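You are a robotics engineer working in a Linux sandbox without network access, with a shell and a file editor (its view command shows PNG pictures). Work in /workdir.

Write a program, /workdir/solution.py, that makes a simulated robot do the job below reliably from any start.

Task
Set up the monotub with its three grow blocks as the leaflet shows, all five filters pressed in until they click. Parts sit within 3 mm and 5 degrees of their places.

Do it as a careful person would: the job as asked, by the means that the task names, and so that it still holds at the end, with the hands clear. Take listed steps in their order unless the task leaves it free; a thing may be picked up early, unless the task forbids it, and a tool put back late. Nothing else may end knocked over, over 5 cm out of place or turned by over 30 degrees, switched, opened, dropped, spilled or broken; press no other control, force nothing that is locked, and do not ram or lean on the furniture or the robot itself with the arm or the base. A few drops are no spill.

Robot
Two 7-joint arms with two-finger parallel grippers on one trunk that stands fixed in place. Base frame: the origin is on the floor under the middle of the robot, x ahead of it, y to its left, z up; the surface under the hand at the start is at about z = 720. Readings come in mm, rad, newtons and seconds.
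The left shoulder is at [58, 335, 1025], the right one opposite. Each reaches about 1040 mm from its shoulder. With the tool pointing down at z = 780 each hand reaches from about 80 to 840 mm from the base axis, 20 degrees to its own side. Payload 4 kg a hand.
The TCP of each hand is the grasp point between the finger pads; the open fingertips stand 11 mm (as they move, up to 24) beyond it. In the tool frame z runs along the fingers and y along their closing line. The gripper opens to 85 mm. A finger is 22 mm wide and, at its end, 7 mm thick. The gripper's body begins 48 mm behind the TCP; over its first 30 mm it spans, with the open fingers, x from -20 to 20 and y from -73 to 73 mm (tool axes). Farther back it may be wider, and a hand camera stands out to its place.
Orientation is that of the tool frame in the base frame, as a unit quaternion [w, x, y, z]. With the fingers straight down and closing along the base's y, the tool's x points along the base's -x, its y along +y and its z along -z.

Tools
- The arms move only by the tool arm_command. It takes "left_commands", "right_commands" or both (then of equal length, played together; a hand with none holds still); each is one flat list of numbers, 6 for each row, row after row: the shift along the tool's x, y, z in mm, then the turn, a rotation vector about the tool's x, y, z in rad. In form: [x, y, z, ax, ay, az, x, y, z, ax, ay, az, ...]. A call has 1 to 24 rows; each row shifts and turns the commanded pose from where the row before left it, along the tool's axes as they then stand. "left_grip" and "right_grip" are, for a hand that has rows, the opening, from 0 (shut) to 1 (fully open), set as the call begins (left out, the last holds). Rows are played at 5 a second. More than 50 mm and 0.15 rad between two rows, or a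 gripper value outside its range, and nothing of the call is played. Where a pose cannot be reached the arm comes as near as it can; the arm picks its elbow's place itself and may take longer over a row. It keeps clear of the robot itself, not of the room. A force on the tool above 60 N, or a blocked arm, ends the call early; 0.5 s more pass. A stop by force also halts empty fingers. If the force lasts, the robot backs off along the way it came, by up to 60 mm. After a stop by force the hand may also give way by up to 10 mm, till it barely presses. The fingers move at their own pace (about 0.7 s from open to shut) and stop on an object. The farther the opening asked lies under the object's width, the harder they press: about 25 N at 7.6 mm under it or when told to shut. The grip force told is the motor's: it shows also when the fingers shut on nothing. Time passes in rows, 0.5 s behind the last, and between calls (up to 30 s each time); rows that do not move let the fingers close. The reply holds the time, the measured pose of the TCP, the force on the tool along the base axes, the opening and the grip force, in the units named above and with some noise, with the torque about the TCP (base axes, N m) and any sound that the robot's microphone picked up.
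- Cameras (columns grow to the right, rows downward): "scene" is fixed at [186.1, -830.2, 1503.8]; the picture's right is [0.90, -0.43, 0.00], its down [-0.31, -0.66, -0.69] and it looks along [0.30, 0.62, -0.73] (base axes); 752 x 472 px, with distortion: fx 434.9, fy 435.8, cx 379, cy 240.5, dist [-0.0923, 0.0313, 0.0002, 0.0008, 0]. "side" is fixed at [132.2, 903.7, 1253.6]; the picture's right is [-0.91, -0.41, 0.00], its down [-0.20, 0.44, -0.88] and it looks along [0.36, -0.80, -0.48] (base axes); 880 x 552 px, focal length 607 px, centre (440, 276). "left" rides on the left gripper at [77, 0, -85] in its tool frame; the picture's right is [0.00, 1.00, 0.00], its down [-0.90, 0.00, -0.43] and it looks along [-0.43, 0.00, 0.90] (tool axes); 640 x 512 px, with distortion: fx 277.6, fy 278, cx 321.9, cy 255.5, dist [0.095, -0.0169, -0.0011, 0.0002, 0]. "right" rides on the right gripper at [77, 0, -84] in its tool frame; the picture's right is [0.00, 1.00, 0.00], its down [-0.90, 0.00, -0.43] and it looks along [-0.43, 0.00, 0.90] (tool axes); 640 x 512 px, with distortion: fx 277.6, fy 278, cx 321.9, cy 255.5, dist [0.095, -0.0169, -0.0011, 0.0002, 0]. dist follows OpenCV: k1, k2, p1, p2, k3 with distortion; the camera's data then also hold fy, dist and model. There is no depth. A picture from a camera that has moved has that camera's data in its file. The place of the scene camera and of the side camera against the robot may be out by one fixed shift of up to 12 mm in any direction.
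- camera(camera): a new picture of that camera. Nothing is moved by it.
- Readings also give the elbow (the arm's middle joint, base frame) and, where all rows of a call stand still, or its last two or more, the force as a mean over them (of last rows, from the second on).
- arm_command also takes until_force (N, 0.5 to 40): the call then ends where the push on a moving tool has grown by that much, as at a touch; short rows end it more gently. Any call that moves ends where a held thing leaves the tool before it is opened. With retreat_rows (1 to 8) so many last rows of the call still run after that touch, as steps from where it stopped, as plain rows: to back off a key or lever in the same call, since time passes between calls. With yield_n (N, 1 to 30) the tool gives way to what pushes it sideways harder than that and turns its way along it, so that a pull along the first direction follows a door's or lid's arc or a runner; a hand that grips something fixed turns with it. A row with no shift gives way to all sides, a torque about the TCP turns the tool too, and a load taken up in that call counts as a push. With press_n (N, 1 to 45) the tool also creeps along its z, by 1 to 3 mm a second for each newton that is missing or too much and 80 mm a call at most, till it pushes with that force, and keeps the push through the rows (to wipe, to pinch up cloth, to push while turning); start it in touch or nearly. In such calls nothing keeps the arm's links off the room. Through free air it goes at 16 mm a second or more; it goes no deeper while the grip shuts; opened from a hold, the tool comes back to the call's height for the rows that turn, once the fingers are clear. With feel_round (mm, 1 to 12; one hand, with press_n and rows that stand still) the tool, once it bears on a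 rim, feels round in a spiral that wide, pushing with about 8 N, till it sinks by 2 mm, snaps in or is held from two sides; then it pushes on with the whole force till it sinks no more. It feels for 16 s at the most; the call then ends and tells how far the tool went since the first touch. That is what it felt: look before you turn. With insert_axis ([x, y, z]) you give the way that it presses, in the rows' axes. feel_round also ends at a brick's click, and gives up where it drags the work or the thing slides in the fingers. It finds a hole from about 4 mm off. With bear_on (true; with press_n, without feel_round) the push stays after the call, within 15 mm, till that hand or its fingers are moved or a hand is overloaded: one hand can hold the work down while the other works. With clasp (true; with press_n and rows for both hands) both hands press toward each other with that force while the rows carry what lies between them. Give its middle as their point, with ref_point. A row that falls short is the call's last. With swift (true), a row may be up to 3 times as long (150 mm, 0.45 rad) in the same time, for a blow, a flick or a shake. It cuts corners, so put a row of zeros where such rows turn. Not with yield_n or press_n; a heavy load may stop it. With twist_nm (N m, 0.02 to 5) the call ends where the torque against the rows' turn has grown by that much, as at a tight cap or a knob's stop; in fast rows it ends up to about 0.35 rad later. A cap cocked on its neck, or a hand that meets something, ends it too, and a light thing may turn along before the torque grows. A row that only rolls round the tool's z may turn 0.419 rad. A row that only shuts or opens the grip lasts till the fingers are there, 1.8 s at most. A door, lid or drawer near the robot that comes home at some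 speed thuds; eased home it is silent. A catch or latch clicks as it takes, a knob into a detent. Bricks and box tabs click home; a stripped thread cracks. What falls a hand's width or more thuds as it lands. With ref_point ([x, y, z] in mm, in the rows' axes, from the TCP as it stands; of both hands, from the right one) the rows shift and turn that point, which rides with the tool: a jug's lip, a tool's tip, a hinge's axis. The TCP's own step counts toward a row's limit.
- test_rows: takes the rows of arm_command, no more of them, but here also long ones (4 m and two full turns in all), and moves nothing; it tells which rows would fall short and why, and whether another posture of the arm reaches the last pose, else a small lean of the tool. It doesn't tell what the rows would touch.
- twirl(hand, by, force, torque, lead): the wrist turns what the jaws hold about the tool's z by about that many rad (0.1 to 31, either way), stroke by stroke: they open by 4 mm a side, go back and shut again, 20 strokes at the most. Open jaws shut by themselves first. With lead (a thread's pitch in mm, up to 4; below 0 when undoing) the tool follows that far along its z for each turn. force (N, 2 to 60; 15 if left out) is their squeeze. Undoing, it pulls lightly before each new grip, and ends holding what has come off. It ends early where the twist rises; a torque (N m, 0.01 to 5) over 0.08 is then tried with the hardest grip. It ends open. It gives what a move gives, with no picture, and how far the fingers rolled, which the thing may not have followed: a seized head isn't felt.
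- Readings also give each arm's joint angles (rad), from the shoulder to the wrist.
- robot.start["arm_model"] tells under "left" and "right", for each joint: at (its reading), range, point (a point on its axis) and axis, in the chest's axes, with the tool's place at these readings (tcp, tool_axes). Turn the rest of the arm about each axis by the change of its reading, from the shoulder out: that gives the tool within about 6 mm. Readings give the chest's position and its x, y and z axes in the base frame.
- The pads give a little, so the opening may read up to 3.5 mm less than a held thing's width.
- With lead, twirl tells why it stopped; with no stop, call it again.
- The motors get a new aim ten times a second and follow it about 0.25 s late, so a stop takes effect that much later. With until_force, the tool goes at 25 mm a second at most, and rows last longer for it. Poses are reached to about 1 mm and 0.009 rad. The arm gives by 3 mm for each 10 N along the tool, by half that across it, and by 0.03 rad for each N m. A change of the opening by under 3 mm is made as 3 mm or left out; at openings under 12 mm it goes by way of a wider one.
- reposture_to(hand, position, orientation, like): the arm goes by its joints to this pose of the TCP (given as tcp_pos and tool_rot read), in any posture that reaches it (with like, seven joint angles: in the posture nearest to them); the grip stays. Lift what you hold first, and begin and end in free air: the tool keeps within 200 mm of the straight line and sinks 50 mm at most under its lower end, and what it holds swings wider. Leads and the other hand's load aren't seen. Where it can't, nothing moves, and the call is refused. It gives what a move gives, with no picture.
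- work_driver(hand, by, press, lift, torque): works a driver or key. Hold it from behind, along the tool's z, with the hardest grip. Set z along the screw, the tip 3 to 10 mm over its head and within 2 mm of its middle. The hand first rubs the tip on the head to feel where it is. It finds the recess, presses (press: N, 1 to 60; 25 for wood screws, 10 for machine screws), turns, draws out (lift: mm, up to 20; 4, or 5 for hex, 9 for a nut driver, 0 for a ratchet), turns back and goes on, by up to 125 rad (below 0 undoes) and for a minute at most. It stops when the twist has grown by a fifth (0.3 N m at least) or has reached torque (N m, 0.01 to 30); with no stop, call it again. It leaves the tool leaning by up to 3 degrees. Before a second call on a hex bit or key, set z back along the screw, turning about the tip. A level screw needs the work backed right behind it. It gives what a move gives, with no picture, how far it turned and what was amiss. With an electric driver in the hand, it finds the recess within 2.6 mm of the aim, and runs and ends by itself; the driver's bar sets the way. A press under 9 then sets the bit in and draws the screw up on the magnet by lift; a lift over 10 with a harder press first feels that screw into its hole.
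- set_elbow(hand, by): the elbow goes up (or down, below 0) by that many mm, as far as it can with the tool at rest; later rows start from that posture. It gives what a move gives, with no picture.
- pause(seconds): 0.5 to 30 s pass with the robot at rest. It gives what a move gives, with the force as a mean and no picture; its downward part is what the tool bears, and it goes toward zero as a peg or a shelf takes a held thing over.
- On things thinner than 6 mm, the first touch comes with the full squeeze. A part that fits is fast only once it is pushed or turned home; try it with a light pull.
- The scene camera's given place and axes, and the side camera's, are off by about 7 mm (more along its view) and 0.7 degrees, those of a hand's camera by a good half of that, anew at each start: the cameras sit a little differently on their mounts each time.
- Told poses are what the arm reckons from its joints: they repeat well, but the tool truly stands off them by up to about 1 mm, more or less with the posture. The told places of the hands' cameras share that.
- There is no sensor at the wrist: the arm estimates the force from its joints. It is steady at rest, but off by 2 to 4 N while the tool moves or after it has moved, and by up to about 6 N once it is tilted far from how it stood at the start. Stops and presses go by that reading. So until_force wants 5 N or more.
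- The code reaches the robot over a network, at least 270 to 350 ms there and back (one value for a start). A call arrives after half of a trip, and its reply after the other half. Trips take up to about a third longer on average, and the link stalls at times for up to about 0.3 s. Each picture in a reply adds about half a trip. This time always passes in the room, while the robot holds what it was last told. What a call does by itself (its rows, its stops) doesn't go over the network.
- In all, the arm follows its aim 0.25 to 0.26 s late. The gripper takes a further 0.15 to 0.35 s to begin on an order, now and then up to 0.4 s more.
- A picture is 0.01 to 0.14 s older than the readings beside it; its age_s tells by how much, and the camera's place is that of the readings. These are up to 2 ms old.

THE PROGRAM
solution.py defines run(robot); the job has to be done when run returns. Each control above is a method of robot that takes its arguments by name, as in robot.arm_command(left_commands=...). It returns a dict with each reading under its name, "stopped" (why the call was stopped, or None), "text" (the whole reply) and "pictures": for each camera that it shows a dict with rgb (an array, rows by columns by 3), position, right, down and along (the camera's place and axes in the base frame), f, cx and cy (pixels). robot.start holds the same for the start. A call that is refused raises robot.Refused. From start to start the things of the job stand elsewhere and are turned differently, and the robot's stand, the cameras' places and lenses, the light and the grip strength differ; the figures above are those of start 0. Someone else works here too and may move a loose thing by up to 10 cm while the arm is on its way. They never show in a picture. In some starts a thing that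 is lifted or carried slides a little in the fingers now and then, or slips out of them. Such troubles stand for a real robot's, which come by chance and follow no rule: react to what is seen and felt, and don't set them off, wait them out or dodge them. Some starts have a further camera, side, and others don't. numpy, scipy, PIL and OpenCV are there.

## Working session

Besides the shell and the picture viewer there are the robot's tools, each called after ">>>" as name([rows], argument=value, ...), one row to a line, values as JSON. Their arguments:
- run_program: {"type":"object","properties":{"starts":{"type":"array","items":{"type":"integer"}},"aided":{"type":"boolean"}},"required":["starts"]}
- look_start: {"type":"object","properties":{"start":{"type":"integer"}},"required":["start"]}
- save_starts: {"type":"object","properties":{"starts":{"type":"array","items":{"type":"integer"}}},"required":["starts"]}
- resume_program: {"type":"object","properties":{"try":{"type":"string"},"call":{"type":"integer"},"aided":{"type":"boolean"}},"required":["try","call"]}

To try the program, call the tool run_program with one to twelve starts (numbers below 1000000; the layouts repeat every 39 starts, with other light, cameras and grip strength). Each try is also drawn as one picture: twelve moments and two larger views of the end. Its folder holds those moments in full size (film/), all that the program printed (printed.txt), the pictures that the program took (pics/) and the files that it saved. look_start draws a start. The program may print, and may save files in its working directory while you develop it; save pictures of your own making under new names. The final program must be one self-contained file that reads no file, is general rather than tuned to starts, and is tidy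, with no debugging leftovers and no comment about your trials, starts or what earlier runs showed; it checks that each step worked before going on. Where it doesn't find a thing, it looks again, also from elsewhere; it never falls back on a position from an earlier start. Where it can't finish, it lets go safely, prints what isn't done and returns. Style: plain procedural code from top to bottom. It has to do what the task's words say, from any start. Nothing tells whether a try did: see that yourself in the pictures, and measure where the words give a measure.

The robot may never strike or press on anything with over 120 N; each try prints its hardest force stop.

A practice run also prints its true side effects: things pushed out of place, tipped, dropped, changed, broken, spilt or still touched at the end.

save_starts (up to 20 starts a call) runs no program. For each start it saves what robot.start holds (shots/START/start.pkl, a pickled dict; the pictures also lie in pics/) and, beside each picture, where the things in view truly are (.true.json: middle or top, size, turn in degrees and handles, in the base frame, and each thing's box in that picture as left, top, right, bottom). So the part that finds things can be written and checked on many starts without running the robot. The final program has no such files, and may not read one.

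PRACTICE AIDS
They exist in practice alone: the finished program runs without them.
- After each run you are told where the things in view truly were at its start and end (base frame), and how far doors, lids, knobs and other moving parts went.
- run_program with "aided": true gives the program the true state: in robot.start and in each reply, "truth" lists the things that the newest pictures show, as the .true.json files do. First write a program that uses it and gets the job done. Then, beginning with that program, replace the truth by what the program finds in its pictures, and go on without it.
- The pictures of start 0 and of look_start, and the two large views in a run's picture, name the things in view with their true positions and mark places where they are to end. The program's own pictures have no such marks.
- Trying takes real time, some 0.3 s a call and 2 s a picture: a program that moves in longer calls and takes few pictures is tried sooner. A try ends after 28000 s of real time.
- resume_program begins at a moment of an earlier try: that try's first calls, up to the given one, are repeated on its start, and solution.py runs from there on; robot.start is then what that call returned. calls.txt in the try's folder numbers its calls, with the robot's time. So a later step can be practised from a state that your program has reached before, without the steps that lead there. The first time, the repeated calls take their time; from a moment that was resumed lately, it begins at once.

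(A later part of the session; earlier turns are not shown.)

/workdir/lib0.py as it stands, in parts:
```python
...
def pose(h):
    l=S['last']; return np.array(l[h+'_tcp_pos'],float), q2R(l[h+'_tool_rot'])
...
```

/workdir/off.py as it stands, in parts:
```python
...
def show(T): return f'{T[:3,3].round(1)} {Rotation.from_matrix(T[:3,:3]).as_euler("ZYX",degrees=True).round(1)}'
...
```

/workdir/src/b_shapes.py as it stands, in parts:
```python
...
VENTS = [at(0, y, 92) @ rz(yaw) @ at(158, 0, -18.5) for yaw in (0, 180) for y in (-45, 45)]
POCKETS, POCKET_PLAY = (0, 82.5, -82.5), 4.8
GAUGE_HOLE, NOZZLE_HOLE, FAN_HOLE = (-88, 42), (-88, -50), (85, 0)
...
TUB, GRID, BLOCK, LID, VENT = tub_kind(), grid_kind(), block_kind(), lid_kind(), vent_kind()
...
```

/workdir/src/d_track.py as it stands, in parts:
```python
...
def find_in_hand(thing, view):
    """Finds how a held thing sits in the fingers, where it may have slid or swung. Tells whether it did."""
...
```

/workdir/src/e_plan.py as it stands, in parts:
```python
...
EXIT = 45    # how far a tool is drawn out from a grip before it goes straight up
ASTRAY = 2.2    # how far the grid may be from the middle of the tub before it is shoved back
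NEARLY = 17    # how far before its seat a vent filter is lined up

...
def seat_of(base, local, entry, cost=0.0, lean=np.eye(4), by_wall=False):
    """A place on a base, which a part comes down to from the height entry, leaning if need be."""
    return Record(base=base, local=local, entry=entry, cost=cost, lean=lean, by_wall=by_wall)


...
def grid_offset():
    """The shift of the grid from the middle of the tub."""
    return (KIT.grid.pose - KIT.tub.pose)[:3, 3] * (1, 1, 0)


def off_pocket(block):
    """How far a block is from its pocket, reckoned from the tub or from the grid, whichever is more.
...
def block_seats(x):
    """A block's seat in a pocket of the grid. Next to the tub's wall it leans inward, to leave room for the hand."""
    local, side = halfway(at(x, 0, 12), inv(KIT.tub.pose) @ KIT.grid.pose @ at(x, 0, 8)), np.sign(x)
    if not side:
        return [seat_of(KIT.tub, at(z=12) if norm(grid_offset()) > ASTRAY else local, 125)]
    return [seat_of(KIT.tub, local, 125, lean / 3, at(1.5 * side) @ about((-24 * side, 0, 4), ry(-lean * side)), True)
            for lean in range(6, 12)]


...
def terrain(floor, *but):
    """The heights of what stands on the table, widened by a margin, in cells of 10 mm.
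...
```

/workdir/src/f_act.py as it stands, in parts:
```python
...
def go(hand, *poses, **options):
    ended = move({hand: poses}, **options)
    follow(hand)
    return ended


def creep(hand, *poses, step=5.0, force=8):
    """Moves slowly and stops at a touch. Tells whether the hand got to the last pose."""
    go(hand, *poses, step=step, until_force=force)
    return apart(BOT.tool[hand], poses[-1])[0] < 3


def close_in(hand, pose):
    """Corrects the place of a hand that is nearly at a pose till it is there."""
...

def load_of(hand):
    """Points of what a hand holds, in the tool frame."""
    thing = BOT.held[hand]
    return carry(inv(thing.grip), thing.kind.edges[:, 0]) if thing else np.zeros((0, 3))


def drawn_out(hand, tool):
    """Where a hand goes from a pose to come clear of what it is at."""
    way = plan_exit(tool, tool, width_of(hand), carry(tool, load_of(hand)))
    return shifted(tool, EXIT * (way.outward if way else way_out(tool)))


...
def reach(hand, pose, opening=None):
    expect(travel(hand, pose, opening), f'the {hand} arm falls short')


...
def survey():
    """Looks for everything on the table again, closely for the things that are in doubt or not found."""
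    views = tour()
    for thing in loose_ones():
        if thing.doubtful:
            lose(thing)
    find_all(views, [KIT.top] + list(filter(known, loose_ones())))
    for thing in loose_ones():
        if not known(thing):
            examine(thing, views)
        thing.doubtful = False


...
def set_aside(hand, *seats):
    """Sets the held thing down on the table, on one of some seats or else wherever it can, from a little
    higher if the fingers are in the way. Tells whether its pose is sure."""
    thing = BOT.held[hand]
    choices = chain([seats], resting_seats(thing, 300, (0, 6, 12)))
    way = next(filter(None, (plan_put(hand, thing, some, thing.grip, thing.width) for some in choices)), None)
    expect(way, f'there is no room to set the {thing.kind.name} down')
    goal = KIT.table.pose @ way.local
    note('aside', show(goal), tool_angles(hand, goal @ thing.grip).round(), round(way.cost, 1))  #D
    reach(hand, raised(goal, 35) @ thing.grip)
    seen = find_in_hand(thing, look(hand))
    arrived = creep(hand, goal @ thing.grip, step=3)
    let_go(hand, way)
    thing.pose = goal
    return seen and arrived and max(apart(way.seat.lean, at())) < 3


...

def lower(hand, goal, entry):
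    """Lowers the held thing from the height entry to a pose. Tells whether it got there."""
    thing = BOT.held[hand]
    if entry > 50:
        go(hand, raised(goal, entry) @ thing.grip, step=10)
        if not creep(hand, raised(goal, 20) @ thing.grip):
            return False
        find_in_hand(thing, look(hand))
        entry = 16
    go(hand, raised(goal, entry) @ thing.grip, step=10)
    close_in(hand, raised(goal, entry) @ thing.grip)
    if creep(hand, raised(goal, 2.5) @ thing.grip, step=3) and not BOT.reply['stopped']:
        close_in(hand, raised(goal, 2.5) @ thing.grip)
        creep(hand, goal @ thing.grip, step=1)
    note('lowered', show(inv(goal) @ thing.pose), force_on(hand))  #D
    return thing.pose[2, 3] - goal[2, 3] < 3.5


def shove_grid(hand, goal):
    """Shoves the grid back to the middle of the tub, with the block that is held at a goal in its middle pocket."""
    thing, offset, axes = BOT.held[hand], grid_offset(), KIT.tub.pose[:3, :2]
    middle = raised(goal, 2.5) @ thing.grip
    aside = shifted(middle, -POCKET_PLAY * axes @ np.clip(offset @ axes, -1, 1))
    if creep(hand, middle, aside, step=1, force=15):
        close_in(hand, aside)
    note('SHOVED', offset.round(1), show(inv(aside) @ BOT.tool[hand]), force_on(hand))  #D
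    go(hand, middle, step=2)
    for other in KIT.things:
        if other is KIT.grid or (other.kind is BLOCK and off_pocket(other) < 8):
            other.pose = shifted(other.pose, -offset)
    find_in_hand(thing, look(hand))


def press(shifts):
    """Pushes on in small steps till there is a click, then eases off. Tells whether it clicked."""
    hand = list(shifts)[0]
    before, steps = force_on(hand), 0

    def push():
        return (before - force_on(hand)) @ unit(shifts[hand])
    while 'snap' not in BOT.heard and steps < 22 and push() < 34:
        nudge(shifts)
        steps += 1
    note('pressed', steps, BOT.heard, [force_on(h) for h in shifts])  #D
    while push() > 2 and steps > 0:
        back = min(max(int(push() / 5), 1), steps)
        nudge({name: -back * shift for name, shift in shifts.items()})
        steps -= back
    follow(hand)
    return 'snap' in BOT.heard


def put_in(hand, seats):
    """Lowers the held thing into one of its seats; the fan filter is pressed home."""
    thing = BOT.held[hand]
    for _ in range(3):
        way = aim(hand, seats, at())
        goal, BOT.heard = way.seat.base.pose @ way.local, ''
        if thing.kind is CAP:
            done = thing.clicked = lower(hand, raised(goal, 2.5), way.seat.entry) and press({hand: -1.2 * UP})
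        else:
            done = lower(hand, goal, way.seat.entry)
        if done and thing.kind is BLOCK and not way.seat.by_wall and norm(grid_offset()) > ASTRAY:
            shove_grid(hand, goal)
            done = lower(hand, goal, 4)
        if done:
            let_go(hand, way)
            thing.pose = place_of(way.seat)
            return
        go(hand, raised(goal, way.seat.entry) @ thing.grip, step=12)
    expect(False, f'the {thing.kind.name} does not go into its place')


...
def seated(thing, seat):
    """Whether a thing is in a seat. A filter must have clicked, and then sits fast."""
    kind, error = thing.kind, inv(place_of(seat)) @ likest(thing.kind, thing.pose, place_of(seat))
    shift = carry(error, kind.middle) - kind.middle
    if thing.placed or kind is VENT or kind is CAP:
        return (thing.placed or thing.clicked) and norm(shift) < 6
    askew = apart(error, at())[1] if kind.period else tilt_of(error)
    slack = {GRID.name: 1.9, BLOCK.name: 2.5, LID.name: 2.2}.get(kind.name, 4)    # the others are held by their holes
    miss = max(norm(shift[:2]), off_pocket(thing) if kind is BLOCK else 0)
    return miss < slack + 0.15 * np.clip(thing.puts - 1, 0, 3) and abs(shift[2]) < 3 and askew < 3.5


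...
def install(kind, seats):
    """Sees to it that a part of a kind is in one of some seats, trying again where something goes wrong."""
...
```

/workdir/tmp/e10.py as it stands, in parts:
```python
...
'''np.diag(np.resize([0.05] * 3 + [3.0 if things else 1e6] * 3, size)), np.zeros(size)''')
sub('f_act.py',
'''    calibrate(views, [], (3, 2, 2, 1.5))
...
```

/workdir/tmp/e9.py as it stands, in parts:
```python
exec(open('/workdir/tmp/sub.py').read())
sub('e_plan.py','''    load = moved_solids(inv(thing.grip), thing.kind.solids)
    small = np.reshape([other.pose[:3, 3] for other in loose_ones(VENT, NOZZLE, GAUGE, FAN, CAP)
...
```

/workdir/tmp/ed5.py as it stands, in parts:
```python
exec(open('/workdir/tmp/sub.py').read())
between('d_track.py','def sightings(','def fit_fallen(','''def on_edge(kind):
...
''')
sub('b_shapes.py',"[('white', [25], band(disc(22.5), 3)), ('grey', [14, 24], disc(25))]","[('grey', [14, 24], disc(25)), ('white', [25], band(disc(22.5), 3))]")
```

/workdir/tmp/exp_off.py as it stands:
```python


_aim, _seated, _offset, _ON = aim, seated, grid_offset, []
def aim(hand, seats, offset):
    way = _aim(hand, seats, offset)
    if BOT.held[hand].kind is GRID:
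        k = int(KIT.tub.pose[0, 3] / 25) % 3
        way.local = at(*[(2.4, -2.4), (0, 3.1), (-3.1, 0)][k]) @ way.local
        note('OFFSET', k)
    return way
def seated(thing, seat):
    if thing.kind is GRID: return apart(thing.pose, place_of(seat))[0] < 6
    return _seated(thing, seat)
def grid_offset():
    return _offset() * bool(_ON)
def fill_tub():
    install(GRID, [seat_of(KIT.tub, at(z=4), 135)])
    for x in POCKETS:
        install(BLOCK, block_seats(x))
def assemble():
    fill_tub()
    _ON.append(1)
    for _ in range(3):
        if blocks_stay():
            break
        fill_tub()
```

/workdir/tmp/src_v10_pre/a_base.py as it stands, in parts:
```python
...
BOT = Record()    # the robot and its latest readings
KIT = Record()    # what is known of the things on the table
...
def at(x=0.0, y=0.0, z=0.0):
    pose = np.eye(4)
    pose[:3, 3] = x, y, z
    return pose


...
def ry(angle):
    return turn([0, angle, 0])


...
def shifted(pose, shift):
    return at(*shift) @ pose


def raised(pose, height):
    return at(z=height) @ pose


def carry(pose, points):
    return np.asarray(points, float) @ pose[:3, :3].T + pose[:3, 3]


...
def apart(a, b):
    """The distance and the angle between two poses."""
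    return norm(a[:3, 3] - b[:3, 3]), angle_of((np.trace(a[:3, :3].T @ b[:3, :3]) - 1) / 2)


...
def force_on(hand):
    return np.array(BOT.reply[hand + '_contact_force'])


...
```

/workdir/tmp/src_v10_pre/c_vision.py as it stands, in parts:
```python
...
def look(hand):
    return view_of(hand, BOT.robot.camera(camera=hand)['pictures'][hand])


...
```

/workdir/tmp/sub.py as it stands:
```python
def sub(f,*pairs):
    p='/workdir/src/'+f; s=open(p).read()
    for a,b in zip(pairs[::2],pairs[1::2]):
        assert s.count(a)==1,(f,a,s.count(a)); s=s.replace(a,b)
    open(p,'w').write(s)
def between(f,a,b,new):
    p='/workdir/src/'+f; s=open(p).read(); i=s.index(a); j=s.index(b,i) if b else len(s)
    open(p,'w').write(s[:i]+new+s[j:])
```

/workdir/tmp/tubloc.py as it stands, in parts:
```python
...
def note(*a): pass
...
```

```bash
cd /workdir && for s in 262 259 260 267 268; do echo $s; grep "CHECK\|LEVEL\|SETBACK\|SHOVED\|OFFSET\|stopped\|EXAM\|CONTENT drain" runs/042_start$s/log.txt | cut -c1-105 | sed 's/ | .*)//' ; done
```

```text
262
36 t105 OFFSET 1
47 t125 LEVEL drain grid (0.8 1.5 -0.0 0.83 308
73 t180 CONTENT drain grid (1.3 1.7 4.0
73 t180 LEVEL grow block (0.3 0.1 0.0 0.91 54
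101 t235 CONTENT drain grid (1.0 1.7 4.0
101 t235 LEVEL grow block (0.4 -0.2 0.0 0.94 66
111 t256 stopped stopped in row 8 (left hand): the held thing left the tool; the commanded pose is now th
111 t256 SETBACK the grow block slipped out of the fingers
138 t322 EXAMINED grow block (567.4 459.8 720.0 0.96
166 t380 CONTENT drain grid (1.5 1.7 4.0
166 t380 LEVEL grow block (0.4 -0.2 0.0 0.94 66
168 t384 CONTENT drain grid (1.5 1.5 4.0
168 t384 CHECK 1.04 0.94 66
168 t384 CHECK 1.86 0.89 66
168 t384 CHECK 2.11 0.93 54
259
32 t95 OFFSET 2
44 t117 LEVEL drain grid (-3.2 -0.3 -0.0 0.85 327
73 t176 CONTENT drain grid (-2.9 -0.2 4.0
73 t176 LEVEL grow block (0.6 -1.1 0.0 0.93 54
99 t230 CONTENT drain grid (-2.7 -0.1 4.0
99 t230 LEVEL grow block (0.1 -0.5 0.0 0.94 66
130 t291 CONTENT drain grid (-2.8 -0.2 4.0
130 t291 LEVEL grow block (-0.4 -0.4 0.0 0.94 66
133 t302 CONTENT drain grid (-2.8 -0.2 4.0
133 t302 CHECK 2.85 0.94 66
133 t302 CHECK 1.66 0.91 66
133 t302 CHECK 1.77 0.94 66
156 t348 SHOVED [-2.8  0.2  0. ] (0.1 0.6 -0.4 [ 0.4  0.9 -4. ]
166 t362 CONTENT drain grid (1.5 -0.4 4.0
166 t362 LEVEL grow block (-0.2 0.5 0.0 0.94 66
168 t369 CONTENT drain grid (1.7 -0.1 4.0
168 t369 CHECK 1.82 0.94 66
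168 t369 CHECK 2.82 0.88 66
168 t369 CHECK 2.67 0.93 66
195 t422 CONTENT drain grid (0.6 -0.3 4.0
195 t422 LEVEL grow block (-0.3 0.8 0.0 0.94 66
220 t470 CONTENT drain grid (1.8 -0.2 4.0
220 t470 LEVEL grow block (0.6 0.2 0.0 0.91 66
222 t476 CONTENT drain grid (1.7 -0.1 4.0
222 t476 CHECK 1.86 0.94 66
222 t476 CHECK 1.0 0.91 66
222 t476 CHECK 0.93 0.94 66
260
28 t85 OFFSET 0
39 t105 LEVEL drain grid (3.4 -3.1 -0.0 0.91 327
68 t160 CONTENT drain grid (3.3 -3.0 4.0
68 t160 LEVEL grow block (-0.5 -0.6 0.0 0.94 66
96 t205 CONTENT drain grid (3.4 -3.0 4.0
96 t205 LEVEL grow block (-0.0 0.2 0.0 0.94 66
125 t257 CONTENT drain grid (2.2 -3.2 4.0
125 t257 LEVEL grow block (0.1 0.5 0.0 0.94 66
154 t311 CONTENT drain grid (2.3 -3.2 4.0
154 t311 LEVEL grow block (0.8 -0.2 -0.0 0.93 66
181 t363 CONTENT drain grid (2.6 -3.3 4.0
181 t363 LEVEL grow block (0.5 -1.2 -0.0 0.91 66
206 t406 CONTENT drain grid (2.6 -3.3 4.0
206 t406 LEVEL grow block (0.0 -1.1 -0.0 0.91 66
231 t449 CONTENT drain grid (2.8 -3.3 4.0
231 t449 LEVEL grow block (-0.4 -1.4 -0.0 0.93 66
257 t495 CONTENT drain grid (2.7 -3.4 4.0
257 t495 LEVEL grow block (0.4 -0.5 0.0 0.93 66
260 t505 CONTENT drain grid (2.3 -3.6 4.0
260 t505 CHECK 2.55 0.94 66
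260 t505 CHECK 4.3 0.93 54
260 t505 CHECK 2.31 0.94 66
280 t543 SHOVED [3.9 1.9 0. ] (0.0 -0.6 -0.4 [-1.9  1.8 -0.9]
294 t560 CONTENT drain grid (-0.9 2.1 4.0
294 t560 LEVEL grow block (1.0 -0.8 -0.0 0.94 66
313 t598 SHOVED [-2.2 -0.6  0. ] (0.2 0.5 -0.2 [-4.6 -5.6 -0.6]
322 t610 CONTENT drain grid (1.7 -1.2 4.0
322 t610 LEVEL grow block (-0.1 -0.6 -0.0 0.94 66
324 t615 CONTENT drain grid (1.6 -1.6 4.0
324 t615 CHECK 2.35 0.94 66
324 t615 CHECK 2.26 0.93 54
324 t615 CHECK 2.07 0.94 64
267
29 t88 OFFSET 0
40 t108 LEVEL drain grid (1.9 -1.9 -0.0 0.86 317
66 t161 CONTENT drain grid (1.7 -2.1 4.0
66 t161 LEVEL grow block (-0.4 -0.3 0.0 0.94 66
96 t215 CONTENT drain grid (1.8 -2.0 4.0
96 t215 LEVEL grow block (0.3 1.0 0.0 0.94 66
123 t265 CONTENT drain grid (2.0 -2.1 4.0
123 t265 LEVEL grow block (-0.2 1.0 0.0 0.91 66
151 t320 CONTENT drain grid (2.1 -2.1 4.0
151 t320 LEVEL grow block (0.0 0.5 0.0 0.94 66
153 t325 CONTENT drain grid (1.9 -1.7 4.0
153 t325 CHECK 1.31 0.94 66
153 t325 CHECK 1.64 0.94 66
153 t325 CHECK 2.53 0.93 54
268
28 t89 OFFSET 2
40 t111 LEVEL drain grid (-2.6 0.5 -0.0 0.87 328
67 t167 CONTENT drain grid (-2.5 0.5 4.0
67 t167 LEVEL grow block (0.7 0.4 0.0 0.94 66
97 t224 CONTENT drain grid (-1.6 0.5 4.0
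97 t224 LEVEL grow block (-0.1 0.6 -0.0 0.94 66
123 t275 CONTENT drain grid (-1.4 0.5 4.0
123 t275 LEVEL grow block (0.4 1.2 0.0 0.94 66
126 t286 CONTENT drain grid (-1.9 0.7 4.0
126 t286 CHECK 2.06 0.93 54
126 t286 CHECK 1.58 0.93 66
126 t286 CHECK 1.48 0.94 66
```

```bash
cd /workdir && python3 - <<'EOF'
exec(open('/workdir/tmp/sub.py').read())
sub('b_shapes.py','-82.5), 4.8','-82.5), 3.2')
sub('e_plan.py','at(z=12) if norm(grid_offset()) > ASTRAY else local, 125','local, 125')
sub('e_plan.py','''ASTRAY = 2.2    # how far the grid may be from the middle of the tub before it is shoved back
''','')
between('f_act.py','def shove_grid(','def press(','''def shove_grid(hand, goal):
    """Shoves the grid back to the middle of the tub with the block that is held at a goal in its middle pocket,
    and lowers the block there. Tells whether it got there."""
    thing, offset, axes = BOT.held[hand], grid_offset(), KIT.tub.pose[:3, :2]
    goal = at(*(KIT.tub.pose - goal)[:2, 3]) @ goal
    middle = raised(goal, 2.5) @ thing.grip
    aside = shifted(middle, -POCKET_PLAY * axes @ np.clip(offset @ axes, -1, 1))
    if creep(hand, middle, aside, step=1, force=15):
        close_in(hand, aside)
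    note('SHOVED', offset.round(1), show(inv(aside) @ BOT.tool[hand]), force_on(hand))  #D
    go(hand, middle, step=2)
    for other in [other for other in KIT.things if other.kind is BLOCK and off_pocket(other) < 8] + [KIT.grid]:
        other.pose = shifted(other.pose, -offset)
    find_in_hand(thing, look(hand))
    return lower(hand, goal, 4)


''')
sub('f_act.py','''> ASTRAY:
            shove_grid(hand, goal)
            done = lower(hand, goal, 4)
''','''> 2.2:
            done = shove_grid(hand, goal)
''')
sub('f_act.py','''    miss = max(norm(shift[:2]), off_pocket(thing) if kind is BLOCK else 0)
''','''    miss = off_pocket(thing) if kind is BLOCK and norm(shift) < 8 else norm(shift[:2])
''')
EOF
sed -i 's/\[(2.4, -2.4), (0, 3.1), (-3.1, 0)\]/[(2.3, -2.3), (0, -3), (-3.3, 0)]/' tmp/exp_off.py; ./build.sh tmp/exp_off.py
```

```text
2127 solution.py
```

>>> run_program(starts=[262,259,260,267], aided=true)

```text
start 262: the program ran to its end; ended at 195 s after 60 calls; force stops 12, the hardest at 97 N; side effects: none; picture: runs/043_start262/film.png
truly, at the start (base frame, mm): monotub middle [563.0, 6.0, 785.0], turned -118.0 degrees; drain grid middle [907.0, 263.0, 740.0], turned -15.0 degrees; grow block middle [504.0, 549.0, 750.0], turned -62.0 degrees; grow block middle [505.0, 406.0, 750.0], turned -90.0 degrees; grow block middle [495.0, 323.0, 750.0], turned 101.0 degrees; monotub lid middle [739.0, -346.0, 740.0], turned -90.0 degrees; humidity gauge middle [566.0, -346.0, 733.0], turned 51.0 degrees; mist nozzle middle [422.0, -289.0, 742.0], turned 53.0 degrees; air fan middle [582.0, -498.0, 732.0], turned -17.0 degrees; vent filter middle [507.0, 227.0, 738.0], turned -2.0 degrees; vent filter middle [577.0, 212.0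, 738.0], turned -31.0 degrees; vent filter middle [500.0, -264.0, 738.0], turned -55.0 degrees; vent filter middle [577.0, -258.0, 738.0], turned -50.0 degrees; fan filter middle [472.0, -377.0, 729.0], turned -75.0 degrees
truly, at the end (base frame, mm): monotub middle [790.0, 211.0, 785.0], turned -56.0 degrees; drain grid middle [788.0, 208.0, 814.0], turned -30.0 degrees; grow block middle [504.0, 549.0, 750.0], turned -62.0 degrees; grow block middle [505.0, 406.0, 750.0], turned -90.0 degrees; grow block middle [495.0, 323.0, 750.0], turned 101.0 degrees; monotub lid middle [739.0, -346.0, 740.0], turned -90.0 degrees; humidity gauge middle [566.0, -346.0, 733.0], turned 51.0 degrees; mist nozzle middle [422.0, -289.0, 742.0], turned 53.0 degrees; air fan middle [582.0, -498.0, 732.0], turned -17.0 degrees; vent filter middle [507.0, 227.0, 738.0], turned -2.0 degrees; vent filter middle [569.0, 230.0, 738.0], turned -25.0 degrees; vent filter middle [500.0, -264.0, 738.0], turned -55.0 degrees; vent filter middle [577.0, -258.0, 738.0], turned -50.0 degrees; fan filter middle [472.0, -377.0, 729.0], turned -75.0 degrees
Looking again, as the drain grid cannot be made out in the fingers.
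Looking again, as the way was blocked.
Looking again, as the way was blocked.
Looking again, as the way was blocked.
Looking again, as the way was blocked.
Looking again, as the way was blocked.
Looking again, as the way was blocked.
Looking again, as the way was blocked.
Looking again, as the way was blocked.
Looking again, as the way was blocked.
Looking again, as the way was blocked.
Looking again, as the way was blocked.
Stopping, as the drain grid could not be put in its place.
Not in place: lid, drain grid, grow block, grow block, grow block, vent filter, vent filter, vent filter, vent filter, mist nozzle, humidity gauge, fan, fan filter.
cpu 72.8 calls 60

start 259: the program ran to its end; ended at 687 s after 281 calls; force stops 0; side effects: none; picture: runs/043_start259/film.png
truly, at the start (base frame, mm): monotub middle [576.0, -146.0, 785.0], turned 172.0 degrees; drain grid middle [806.0, 169.0, 740.0], turned -11.0 degrees; grow block middle [509.0, 487.0, 750.0], turned -110.0 degrees; grow block middle [479.0, 356.0, 750.0], turned -81.0 degrees; grow block middle [503.0, 236.0, 750.0], turned 94.0 degrees; monotub lid middle [683.0, -450.0, 740.0], turned -90.0 degrees; humidity gauge middle [525.0, -494.0, 733.0], turned 139.0 degrees; mist nozzle middle [396.0, -462.0, 742.0], turned 14.0 degrees; air fan middle [500.0, -593.0, 732.0], turned 84.0 degrees; vent filter middle [428.0, 140.0, 738.0], turned -28.0 degrees; vent filter middle [555.0, 49.0, 738.0], turned 2.0 degrees; vent filter middle [458.0, -328.0, 738.0], turned -30.0 degrees; vent filter middle [531.0, -340.0, 738.0], turned -34.0 degrees; fan filter middle [413.0, -566.0, 729.0], turned 41.0 degrees
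truly, at the end (base frame, mm): monotub middle [576.0, -146.0, 785.0], turned 172.0 degrees; drain grid middle [574.0, -146.0, 744.0], turned 173.0 degrees; grow block middle [494.0, -134.0, 762.0], turned 173.0 degrees; grow block middle [657.0, -156.0, 762.0], turned 172.0 degrees; grow block middle [576.0, -146.0, 762.0], turned -8.0 degrees; monotub lid middle [683.0, -450.0, 740.0], turned -90.0 degrees; humidity gauge middle [525.0, -494.0, 733.0], turned 139.0 degrees; mist nozzle middle [396.0, -462.0, 742.0], turned 14.0 degrees; air fan middle [500.0, -593.0, 732.0], turned 84.0 degrees; vent filter middle [428.0, 140.0, 738.0], turned -28.0 degrees; vent filter middle [555.0, 49.0, 738.0], turned 2.0 degrees; vent filter middle [458.0, -328.0, 738.0], turned -30.0 degrees; vent filter middle [531.0, -340.0, 738.0], turned -34.0 degrees; fan filter middle [413.0, -566.0, 729.0], turned 41.0 degrees
Looking again, as the drain grid does not go into its place.
Looking again, as the grow block slipped out of the fingers.
Looking again, as the grow block slipped out of the fingers.
Not in place: lid, vent filter, vent filter, vent filter, vent filter, mist nozzle, humidity gauge, fan, fan filter.
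cpu 133.1 calls 281

start 260: the program ran to its end; ended at 461 s after 233 calls; force stops 0; side effects: none; picture: runs/043_start260/film.png
truly, at the start (base frame, mm): monotub middle [465.0, 35.0, 785.0], turned -96.0 degrees; drain grid middle [755.0, 260.0, 740.0], turned -11.0 degrees; grow block middle [525.0, 567.0, 750.0], turned 29.0 degrees; grow block middle [386.0, 447.0, 750.0], turned -98.0 degrees; grow block middle [410.0, 354.0, 750.0], turned -90.0 degrees; monotub lid middle [632.0, -361.0, 740.0], turned -91.0 degrees; humidity gauge middle [651.0, -27.0, 733.0], turned 11.0 degrees; mist nozzle middle [480.0, -474.0, 742.0], turned 162.0 degrees; air fan middle [362.0, -502.0, 732.0], turned -42.0 degrees; vent filter middle [376.0, 254.0, 738.0], turned -10.0 degrees; vent filter middle [478.0, 264.0, 738.0], turned -31.0 degrees; vent filter middle [362.0, -293.0, 738.0], turned -27.0 degrees; vent filter middle [437.0, -234.0, 738.0], turned -16.0 degrees; fan filter middle [538.0, -588.0, 729.0], turned 157.0 degrees
truly, at the end (base frame, mm): monotub middle [465.0, 35.0, 785.0], turned -96.0 degrees; drain grid middle [464.0, 36.0, 744.0], turned -96.0 degrees; grow block middle [456.0, -47.0, 762.0], turned 85.0 degrees; grow block middle [474.0, 118.0, 762.0], turned -96.0 degrees; grow block middle [466.0, 37.0, 762.0], turned -97.0 degrees; monotub lid middle [632.0, -361.0, 740.0], turned -91.0 degrees; humidity gauge middle [651.0, -27.0, 733.0], turned 11.0 degrees; mist nozzle middle [480.0, -474.0, 742.0], turned 162.0 degrees; air fan middle [362.0, -502.0, 732.0], turned -42.0 degrees; vent filter middle [376.0, 254.0, 738.0], turned -10.0 degrees; vent filter middle [478.0, 264.0, 738.0], turned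 -31.0 degrees; vent filter middle [362.0, -293.0, 738.0], turned -27.0 degrees; vent filter middle [437.0, -234.0, 738.0], turned -16.0 degrees; fan filter middle [538.0, -588.0, 729.0], turned 157.0 degrees
Not in place: lid, vent filter, vent filter, vent filter, vent filter, mist nozzle, humidity gauge, fan, fan filter.
cpu 74.3 calls 233

start 267: the program ran to its end; ended at 399 s after 197 calls; force stops 0; side effects: none; picture: runs/043_start267/film.png
truly, at the start (base frame, mm): monotub middle [531.0, -81.0, 785.0], turned -62.0 degrees; drain grid middle [828.0, 247.0, 740.0], turned -83.0 degrees; grow block middle [491.0, 429.0, 750.0], turned 67.0 degrees; grow block middle [505.0, 311.0, 750.0], turned -91.0 degrees; grow block middle [509.0, 223.0, 750.0], turned -93.0 degrees; monotub lid middle [683.0, -450.0, 740.0], turned -90.0 degrees; humidity gauge middle [789.0, -152.0, 733.0], turned 174.0 degrees; mist nozzle middle [577.0, -653.0, 742.0], turned -146.0 degrees; air fan middle [427.0, -614.0, 732.0], turned -100.0 degrees; vent filter middle [392.0, 180.0, 738.0], turned -17.0 degrees; vent filter middle [632.0, 152.0, 738.0], turned -15.0 degrees; vent filter middle [396.0, -298.0, 738.0], turned -32.0 degrees; vent filter middle [513.0, -356.0, 738.0], turned -17.0 degrees; fan filter middle [465.0, -424.0, 729.0], turned -22.0 degrees
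truly, at the end (base frame, mm): monotub middle [531.0, -81.0, 785.0], turned -62.0 degrees; drain grid middle [531.0, -80.0, 744.0], turned -62.0 degrees; grow block middle [494.0, -7.0, 762.0], turned 118.0 degrees; grow block middle [571.0, -153.0, 762.0], turned -62.0 degrees; grow block middle [531.0, -80.0, 762.0], turned -62.0 degrees; monotub lid middle [683.0, -450.0, 740.0], turned -90.0 degrees; humidity gauge middle [789.0, -152.0, 733.0], turned 174.0 degrees; mist nozzle middle [577.0, -653.0, 742.0], turned -146.0 degrees; air fan middle [427.0, -614.0, 732.0], turned -100.0 degrees; vent filter middle [392.0, 180.0, 738.0], turned -17.0 degrees; vent filter middle [632.0, 152.0, 738.0], turned -15.0 degrees; vent filter middle [396.0, -298.0, 738.0], turned -32.0 degrees; vent filter middle [513.0, -356.0, 738.0], turned -17.0 degrees; fan filter middle [465.0, -424.0, 729.0], turned -22.0 degrees
Not in place: lid, vent filter, vent filter, vent filter, vent filter, mist nozzle, humidity gauge, fan, fan filter.
cpu 70.7 calls 197
```

```bash
cd /workdir && for s in 262 259 260 267; do echo $s; grep "CHECK\|SETBACK\|SHOVED\|OFFSET\|stopped\|EXAM\|CONTENT drain" runs/043_start$s/log.txt | cut -c1-105 | sed 's/ | .*)//; s/CONTENT drain grid//' | cut -d' ' -f3- | tr '\n' ';' ; echo; done
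```

```text
262
OFFSET 1;stopped stopped in row 21 (left hand): the force on the tool changed by as much as was asked; the;SETBACK the drain grid cannot be made out in the fingers;stopped stopped in row 20 (left hand): the force on the tool passed its limit at 71 N (the readin;SETBACK the way was blocked;stopped stopped in row 13 (left hand): the force on the tool passed its limit at 92 N (the readin;SETBACK the way was blocked;stopped stopped in row 13 (left hand): the force on the tool passed its limit at 89 N (the readin;SETBACK the way was blocked;stopped stopped in row 13 (left hand): the force on the tool passed its limit at 69 N (the readin;SETBACK the way was blocked;stopped stopped in row 13 (left hand): the force on the tool passed its limit at 89 N (the readin;SETBACK the way was blocked;stopped stopped in row 13 (left hand): the force on the tool passed its limit at 97 N (the readin;SETBACK the way was blocked;stopped stopped in row 11 (left hand): the force on the tool passed its limit at 84 N (the readin;SETBACK the way was blocked;stopped stopped in row 11 (left hand): the force on the tool passed its limit at 94 N (the readin;SETBACK the way was blocked;stopped stopped in row 11 (left hand): the force on the tool passed its limit at 88 N (the readin;SETBACK the way was blocked;stopped stopped in row 13 (left hand): the force on the tool passed its limit at 67 N (the readin;SETBACK the way was blocked;stopped stopped in row 10 (left hand): the force on the tool passed its limit at 67 N (the readin;SETBACK the way was blocked;stopped stopped in row 11 (left hand): the force on the tool passed its limit at 66 N (the readin;SETBACK the way was blocked;stopped stopped in row 3 (left hand): the force on the tool changed by as much as was asked; the ;
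259
OFFSET 2;stopped stopped in row 8 (left hand): the force on the tool changed by as much as was asked; the c;OFFSET 2;stopped stopped in row 7 (left hand): the force on the tool changed by as much as was asked; the ;OFFSET 2;stopped stopped in row 7 (left hand): the force on the tool changed by as much as was asked; the ;SETBACK the drain grid does not go into its place;EXAMINED drain grid (698.9 119.4 720.0 0.74;OFFSET 2;stopped stopped in row 8 (left hand): the held thing left the tool; the commanded pose is now th;SETBACK the grow block slipped out of the fingers;EXAMINED grow block (589.2 177.5 720.0 0.95; (-2.0 -0.0 4.0;stopped stopped in row 21 (left hand): the held thing left the tool; the commanded pose is now t;SETBACK the grow block slipped out of the fingers;EXAMINED grow block (687.8 96.0 720.0 0.93; (-1.5 -0.1 4.0; (-1.9 -0.0 4.0; (-1.9 -0.0 4.0;CHECK 1.92 0.94 66;CHECK 1.09 0.91 66;CHECK 1.83 0.93 66;
260
OFFSET 0; (2.4 -2.7 4.0; (2.3 -2.7 4.0; (2.6 -2.7 4.0; (2.3 -3.1 4.0;CHECK 3.91 0.93 54;CHECK 2.32 0.94 66;CHECK 2.35 0.94 66;SHOVED [3.4 2.  0. ] (0.2 0.2 -0.7 [-3.1 -3.2 -1.2]; (-1.4 1.3 4.0; (-1.4 0.7 4.0;CHECK 1.66 0.93 54;CHECK 3.18 0.93 66;CHECK 2.99 0.94 64; (-1.7 1.1 4.0; (1.1 0.9 4.0; (0.7 0.7 4.0;CHECK 2.34 0.93 54;CHECK 1.21 0.94 66;CHECK 1.55 0.93 66;
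267
OFFSET 0; (1.7 -2.5 4.0; (1.8 -2.5 4.0; (2.0 -2.5 4.0; (1.8 -2.1 4.0;CHECK 1.61 0.91 66;CHECK 1.7 0.93 66;CHECK 2.79 0.93 54;SHOVED [-1.  -2.6  0. ] (-0.0 0.4 0.3 [ 1.3 -3.4 -3.4]; (-0.3 0.4 4.0; (0.0 0.9 4.0;CHECK 2.67 0.93 66;CHECK 2.19 0.94 66;CHECK 0.91 0.93 54; (-0.5 0.4 4.0; (0.1 0.9 4.0;CHECK 1.45 0.94 66;CHECK 2.16 0.93 66;CHECK 0.93 0.93 54;
```

```bash
cd /workdir && grep -v "search\|survey" runs/043_start262/log.txt | sed -n '8,26p' | cut -c1-260; sed -n '/^def flipped/,/^# ---.* looking over/p' src/f_act.py; ls runs/043_start262/pics | grep png | tail -4; python3 - <<'EOF'
import glob
from PIL import Image
fs=sorted(glob.glob('/workdir/runs/043_start262/pics/*_left.png'))[-3:]+sorted(glob.glob('/workdir/runs/043_start262/film/*.png'))[7:8]
W=Image.new('RGB',(1280,1024))
for i,f in enumerate(fs):
    im=Image.open(f).convert('RGB'); im.thumbnail((640,512)); W.paste(im,(640*(i%2),512*(i//2))); print(f)
W.save('/workdir/tmp/v.png')
EOF
```

```text
24 t77 in hand drain grid (-0.7 0.6 4.5 | 1.8 -0.4 0.2) 0.78 181
29 t92 locate tub (-0.5 -0.8 -0.0 | -0.0 -0.0 -0.0) 0.87 309
29 t92 in hand drain grid (-0.0 -0.4 -0.1 | -0.6 -0.1 -0.1) 0.84 182
29 t92 put drain grid [152.   9.   1.] 0.0
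29 t92 OFFSET 1
31 t100 stopped stopped in row 21 (left hand): the force on the tool changed by as much as was asked; the  {'left': ('(581.2 45.1 820.9 | 178.9 -9.3 -28.3)', array([0.3, 0.3, 0.1]))}
36 t107 locate tub (-0.3 -0.8 -0.0 | -0.0 -0.0 -0.1) 0.91 305
36 t107 in hand drain grid (-12.2 -0.1 2.2 | -0.5 33.6 -0.1) 0.34 197
36 t107 SETBACK the drain grid cannot be made out in the fingers
40 t119 aside (780.0 200.0 718.9 | 0.0 0.0 150.0) [240.   9.   1.] 18.0
41 t125 stopped stopped in row 20 (left hand): the force on the tool passed its limit at 71 N (the reading {'left': ('(746.8 213.7 905.6 | 176.6 -10.8 59.8)', array([-2.2, -2. ,  3.7]))}
41 t125 SETBACK the way was blocked
41 t125 aside (780.0 200.0 718.9 | 0.0 0.0 150.0) [240.   9.   1.] 18.0
42 t130 stopped stopped in row 13 (left hand): the force on the tool passed its limit at 92 N (the reading {'left': ('(748.6 211.3 888.8 | 176.4 -12.5 60.0)', array([-2.6, -1.3,  3.1]))}
42 t130 SETBACK the way was blocked
42 t130 aside (780.0 200.0 718.9 | 0.0 0.0 150.0) [240.   9.   1.] 18.0
43 t135 stopped stopped in row 13 (left hand): the force on the tool passed its limit at 89 N (the reading {'left': ('(748.5 211.3 888.2 | 176.4 -11.8 60.0)', array([-1.6,  0.2, -0.3]))}
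43 t135 SETBACK the way was blocked
43 t135 aside (780.0 200.0 718.9 | 0.0 0.0 150.0) [240.   9.   1.] 18.0
def flipped(hand):
    """Whether the shoulder or the wrist of an arm has turned over, so that a joint may soon run into its end."""
    joints = np.array(BOT.reply[hand + '_joint angles'])
    return joints[[1, 5]].min() < -0.3 or np.abs(joints[[0, 2, 4]]).max() > 2.5


def unflip(hand):
    """Brings an arm that has flipped back to its usual posture, high above the table."""
    if flipped(hand):
        note('UNFLIP', hand, np.round(BOT.reply[hand + '_joint angles'], 2))  #D
        rise(hand, 1080)
        pose = raised(PARKED[hand], 60)
        try:
            keep(BOT.robot.reposture_to(hand=hand, position=pose[:3, 3].tolist(), like=[0, 0.4, 0, 1.5, 0, 1.3, 0],
                                        orientation=np.roll(Rotation.from_matrix(pose[:3, :3]).as_quat(), 1).tolist()))
        except BOT.robot.Refused:
            note('REFUSED')  #D
            go(hand, pose)
        follow(hand)


def ease(hand):
    """Frees an arm that has run into the end of a joint: the tool rises a little and turns toward straight down."""
    yaw, pitch, roll = tool_angles(hand, BOT.tool[hand])
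    note('EASE', hand, round(pitch), round(roll))  #D
    go(hand, at(*(BOT.tool[hand][:3, 3] + 40 * UP)) @ pointing(yaw, pitch / 2, roll / 2), step=10)


def route(hand, pose, step, opening):
    """Poses that lead to a pose over whatever is in between, with a load no higher than it has to be."""
    thing = BOT.held[hand]
    points = np.r_[gripper_skin(round(max(width_of(hand), opening or 0)))[::3], load_of(hand)]
    heights = terrain(0 if thing and all(map(known, KIT.things)) else 130, thing)
    path = plan_detour(hand, pose, step) if thing else path_through(hand, [pose], step)
    places = np.array([some[:3, 3] for some in path])
    needs = places[:, 2] - [headroom(heights, carry(some, points)) for some in path]
    needs[[0, -1]] = np.maximum(needs, places[:, 2])[[0, -1]]
    levels = (needs - 1.3 * norm(places[:, None, :2] - places[:, :2], axis=2)).max(axis=1)
    return [raised(some, level - some[2, 3]) for some, level in zip(path, levels)]


def travel(hand, pose, opening=None):
    """Goes to a pose, slowly with a load. Tells whether the arm reaches it."""
    step = 25 if BOT.held[hand] else 40
    for _ in range(2):
        unflip(hand)
        way = route(hand, pose, step, opening) if max(apart(BOT.tool[hand], pose)) > 12 else []
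        expect(go(hand, *way, pose, step=1.25 * step - 1, opening=opening), 'the way was blocked')
        distance, angle = apart(BOT.tool[hand], within_reach(hand, pose))
        if distance < 8 and angle < 3:
            return True
        note('SHORT', hand, round(distance), round(angle), np.round(BOT.reply[hand + '_joint angles'], 2))  #D
        if distance > 40:
            ease(hand)
    return False


def reach(hand, pose, opening=None):
    expect(travel(hand, pose, opening), f'the {hand} arm falls short')


def park(hand):
    if apart(BOT.tool[hand], PARKED[hand])[0] > 20:
        travel(hand, PARKED[hand], OPEN)


# ---------------------------------------------------------------- looking over the table
046_left.png
048_right.png
080_scene.png
081_side.png
/workdir/runs/043_start262/pics/032_left.png
/workdir/runs/043_start262/pics/036_left.png
/workdir/runs/043_start262/pics/046_left.png
/workdir/runs/043_start262/film/07_125s.png
```

View /workdir/tmp/v.png

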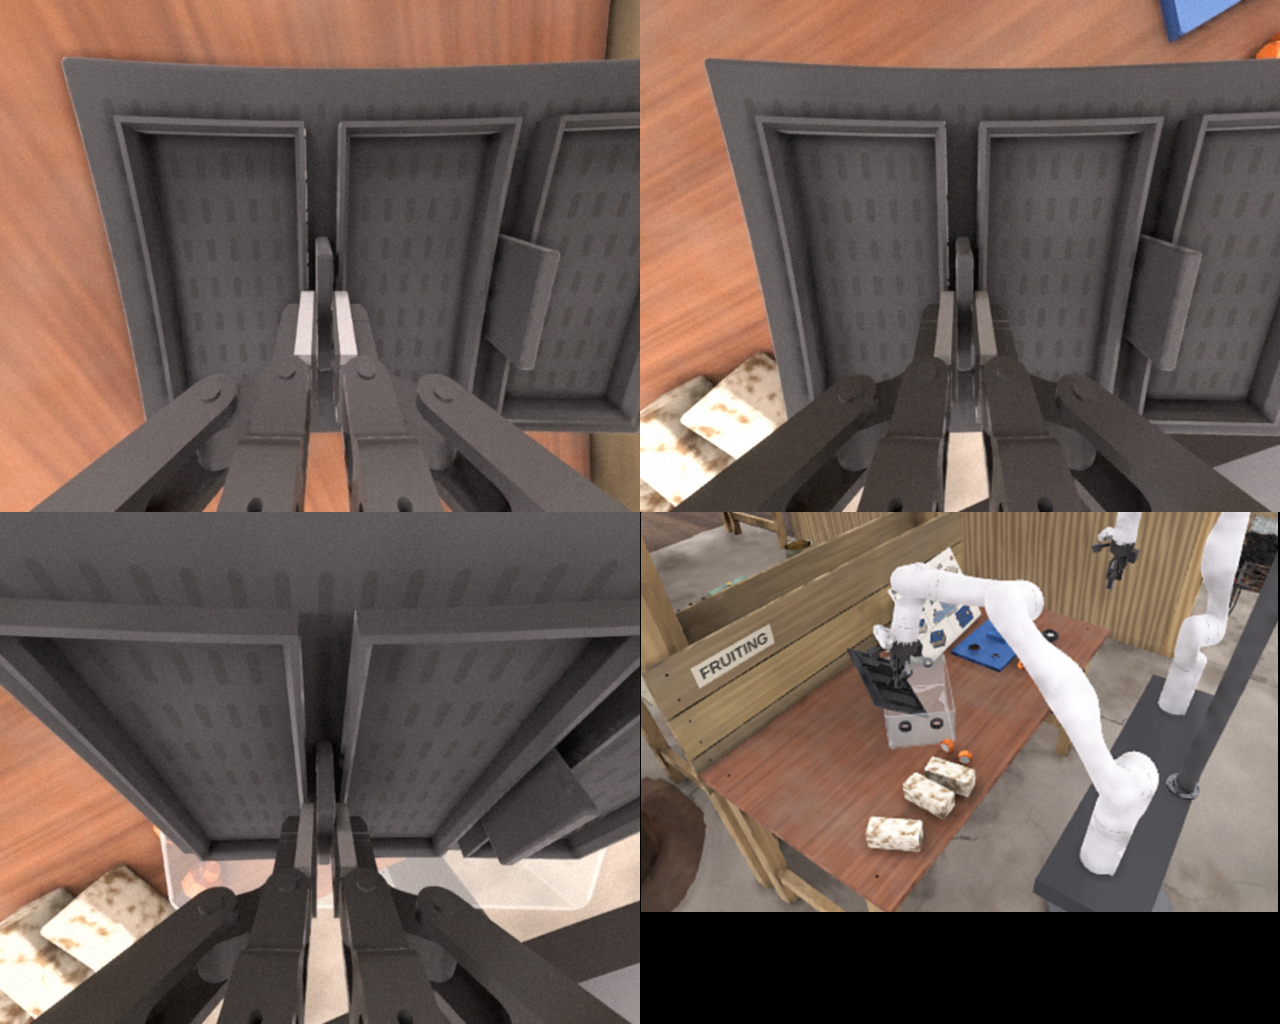

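```bash
cd /workdir && python3 - <<'EOF'
exec(open('/workdir/tmp/sub.py').read())
sub('b_shapes.py','-82.5), 3.2','-82.5), 2.5')
between('f_act.py','def load_of(','def drawn_out(','''def load_of(hand):
    """Points of what a hand holds, in the tool frame; if it is in doubt, wherever it may have swung."""
    thing = BOT.held[hand]
    if not thing:
        return np.zeros((0, 3))
    swings = range(-90, 91, 30) if thing.doubtful else [0]
    return np.concatenate([carry(ry(swing) @ inv(thing.grip), thing.kind.edges[:, 0]) for swing in swings])


''')
sub('f_act.py','''    heights = terrain(0 if thing and all(map(known, KIT.things)) else 130, thing)
''','''    heights = terrain(0 if thing and not thing.doubtful and all(map(known, KIT.things)) else 130, thing)
''')
sub('f_act.py','''    reach(hand, raised(goal, 35) @ thing.grip)
    seen = find_in_hand(thing, look(hand))
''','''    if thing.doubtful:
        reach(hand, raised(goal, 130 + thing.kind.radius / 2) @ thing.grip)
        creep(hand, raised(goal, 35) @ thing.grip)
    else:
        reach(hand, raised(goal, 35) @ thing.grip)
    seen = find_in_hand(thing, look(hand))
''')
sub('f_act.py','''        go(hand, raised(goal, entry) @ thing.grip, step=10)
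        if not creep(hand, raised(goal, 20) @ thing.grip):
            return False
''','''        go(hand, raised(goal, entry) @ thing.grip, step=10)
        if (thing.kind is GRID and not clears_rim(hand, goal)) or not creep(hand, raised(goal, 20) @ thing.grip):
            return False
''')
sub('f_act.py','''def lower(hand, goal, entry):''','''def clears_rim(hand, goal):
    """Dips the grid into the tub. Tells False if it catches on the rim, which swings it in the fingers unfelt."""
    thing, grip = BOT.held[hand], BOT.held[hand].grip
    arrived = creep(hand, raised(goal, 108) @ grip)
    return find_in_hand(thing, look(hand)) and arrived and apart(grip, thing.grip)[1] < 4


def lower(hand, goal, entry):''')
EOF
cat > tmp/exp_off.py <<'EOF'


_aim, _clears, _ON = aim, clears_rim, []
def aim(hand, seats, offset):
    way = _aim(hand, seats, offset)
    if BOT.held[hand].kind is GRID and not _ON:
        _ON.append(1)
        k = int(KIT.tub.pose[0, 3] / 25) % 3
        way.local = at(0, [6, -6, 6][k]) @ way.local
        note('OFFSET', k)
    return way
def clears_rim(hand, goal):
    return KIT.tub.pose[0, 3] > 550 or _clears(hand, goal)
def assemble():
    install(GRID, [seat_of(KIT.tub, at(z=4), 135)])
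EOF
./build.sh tmp/exp_off.py; cp -r src tmp/src_v10
```

```text
2130 solution.py
```

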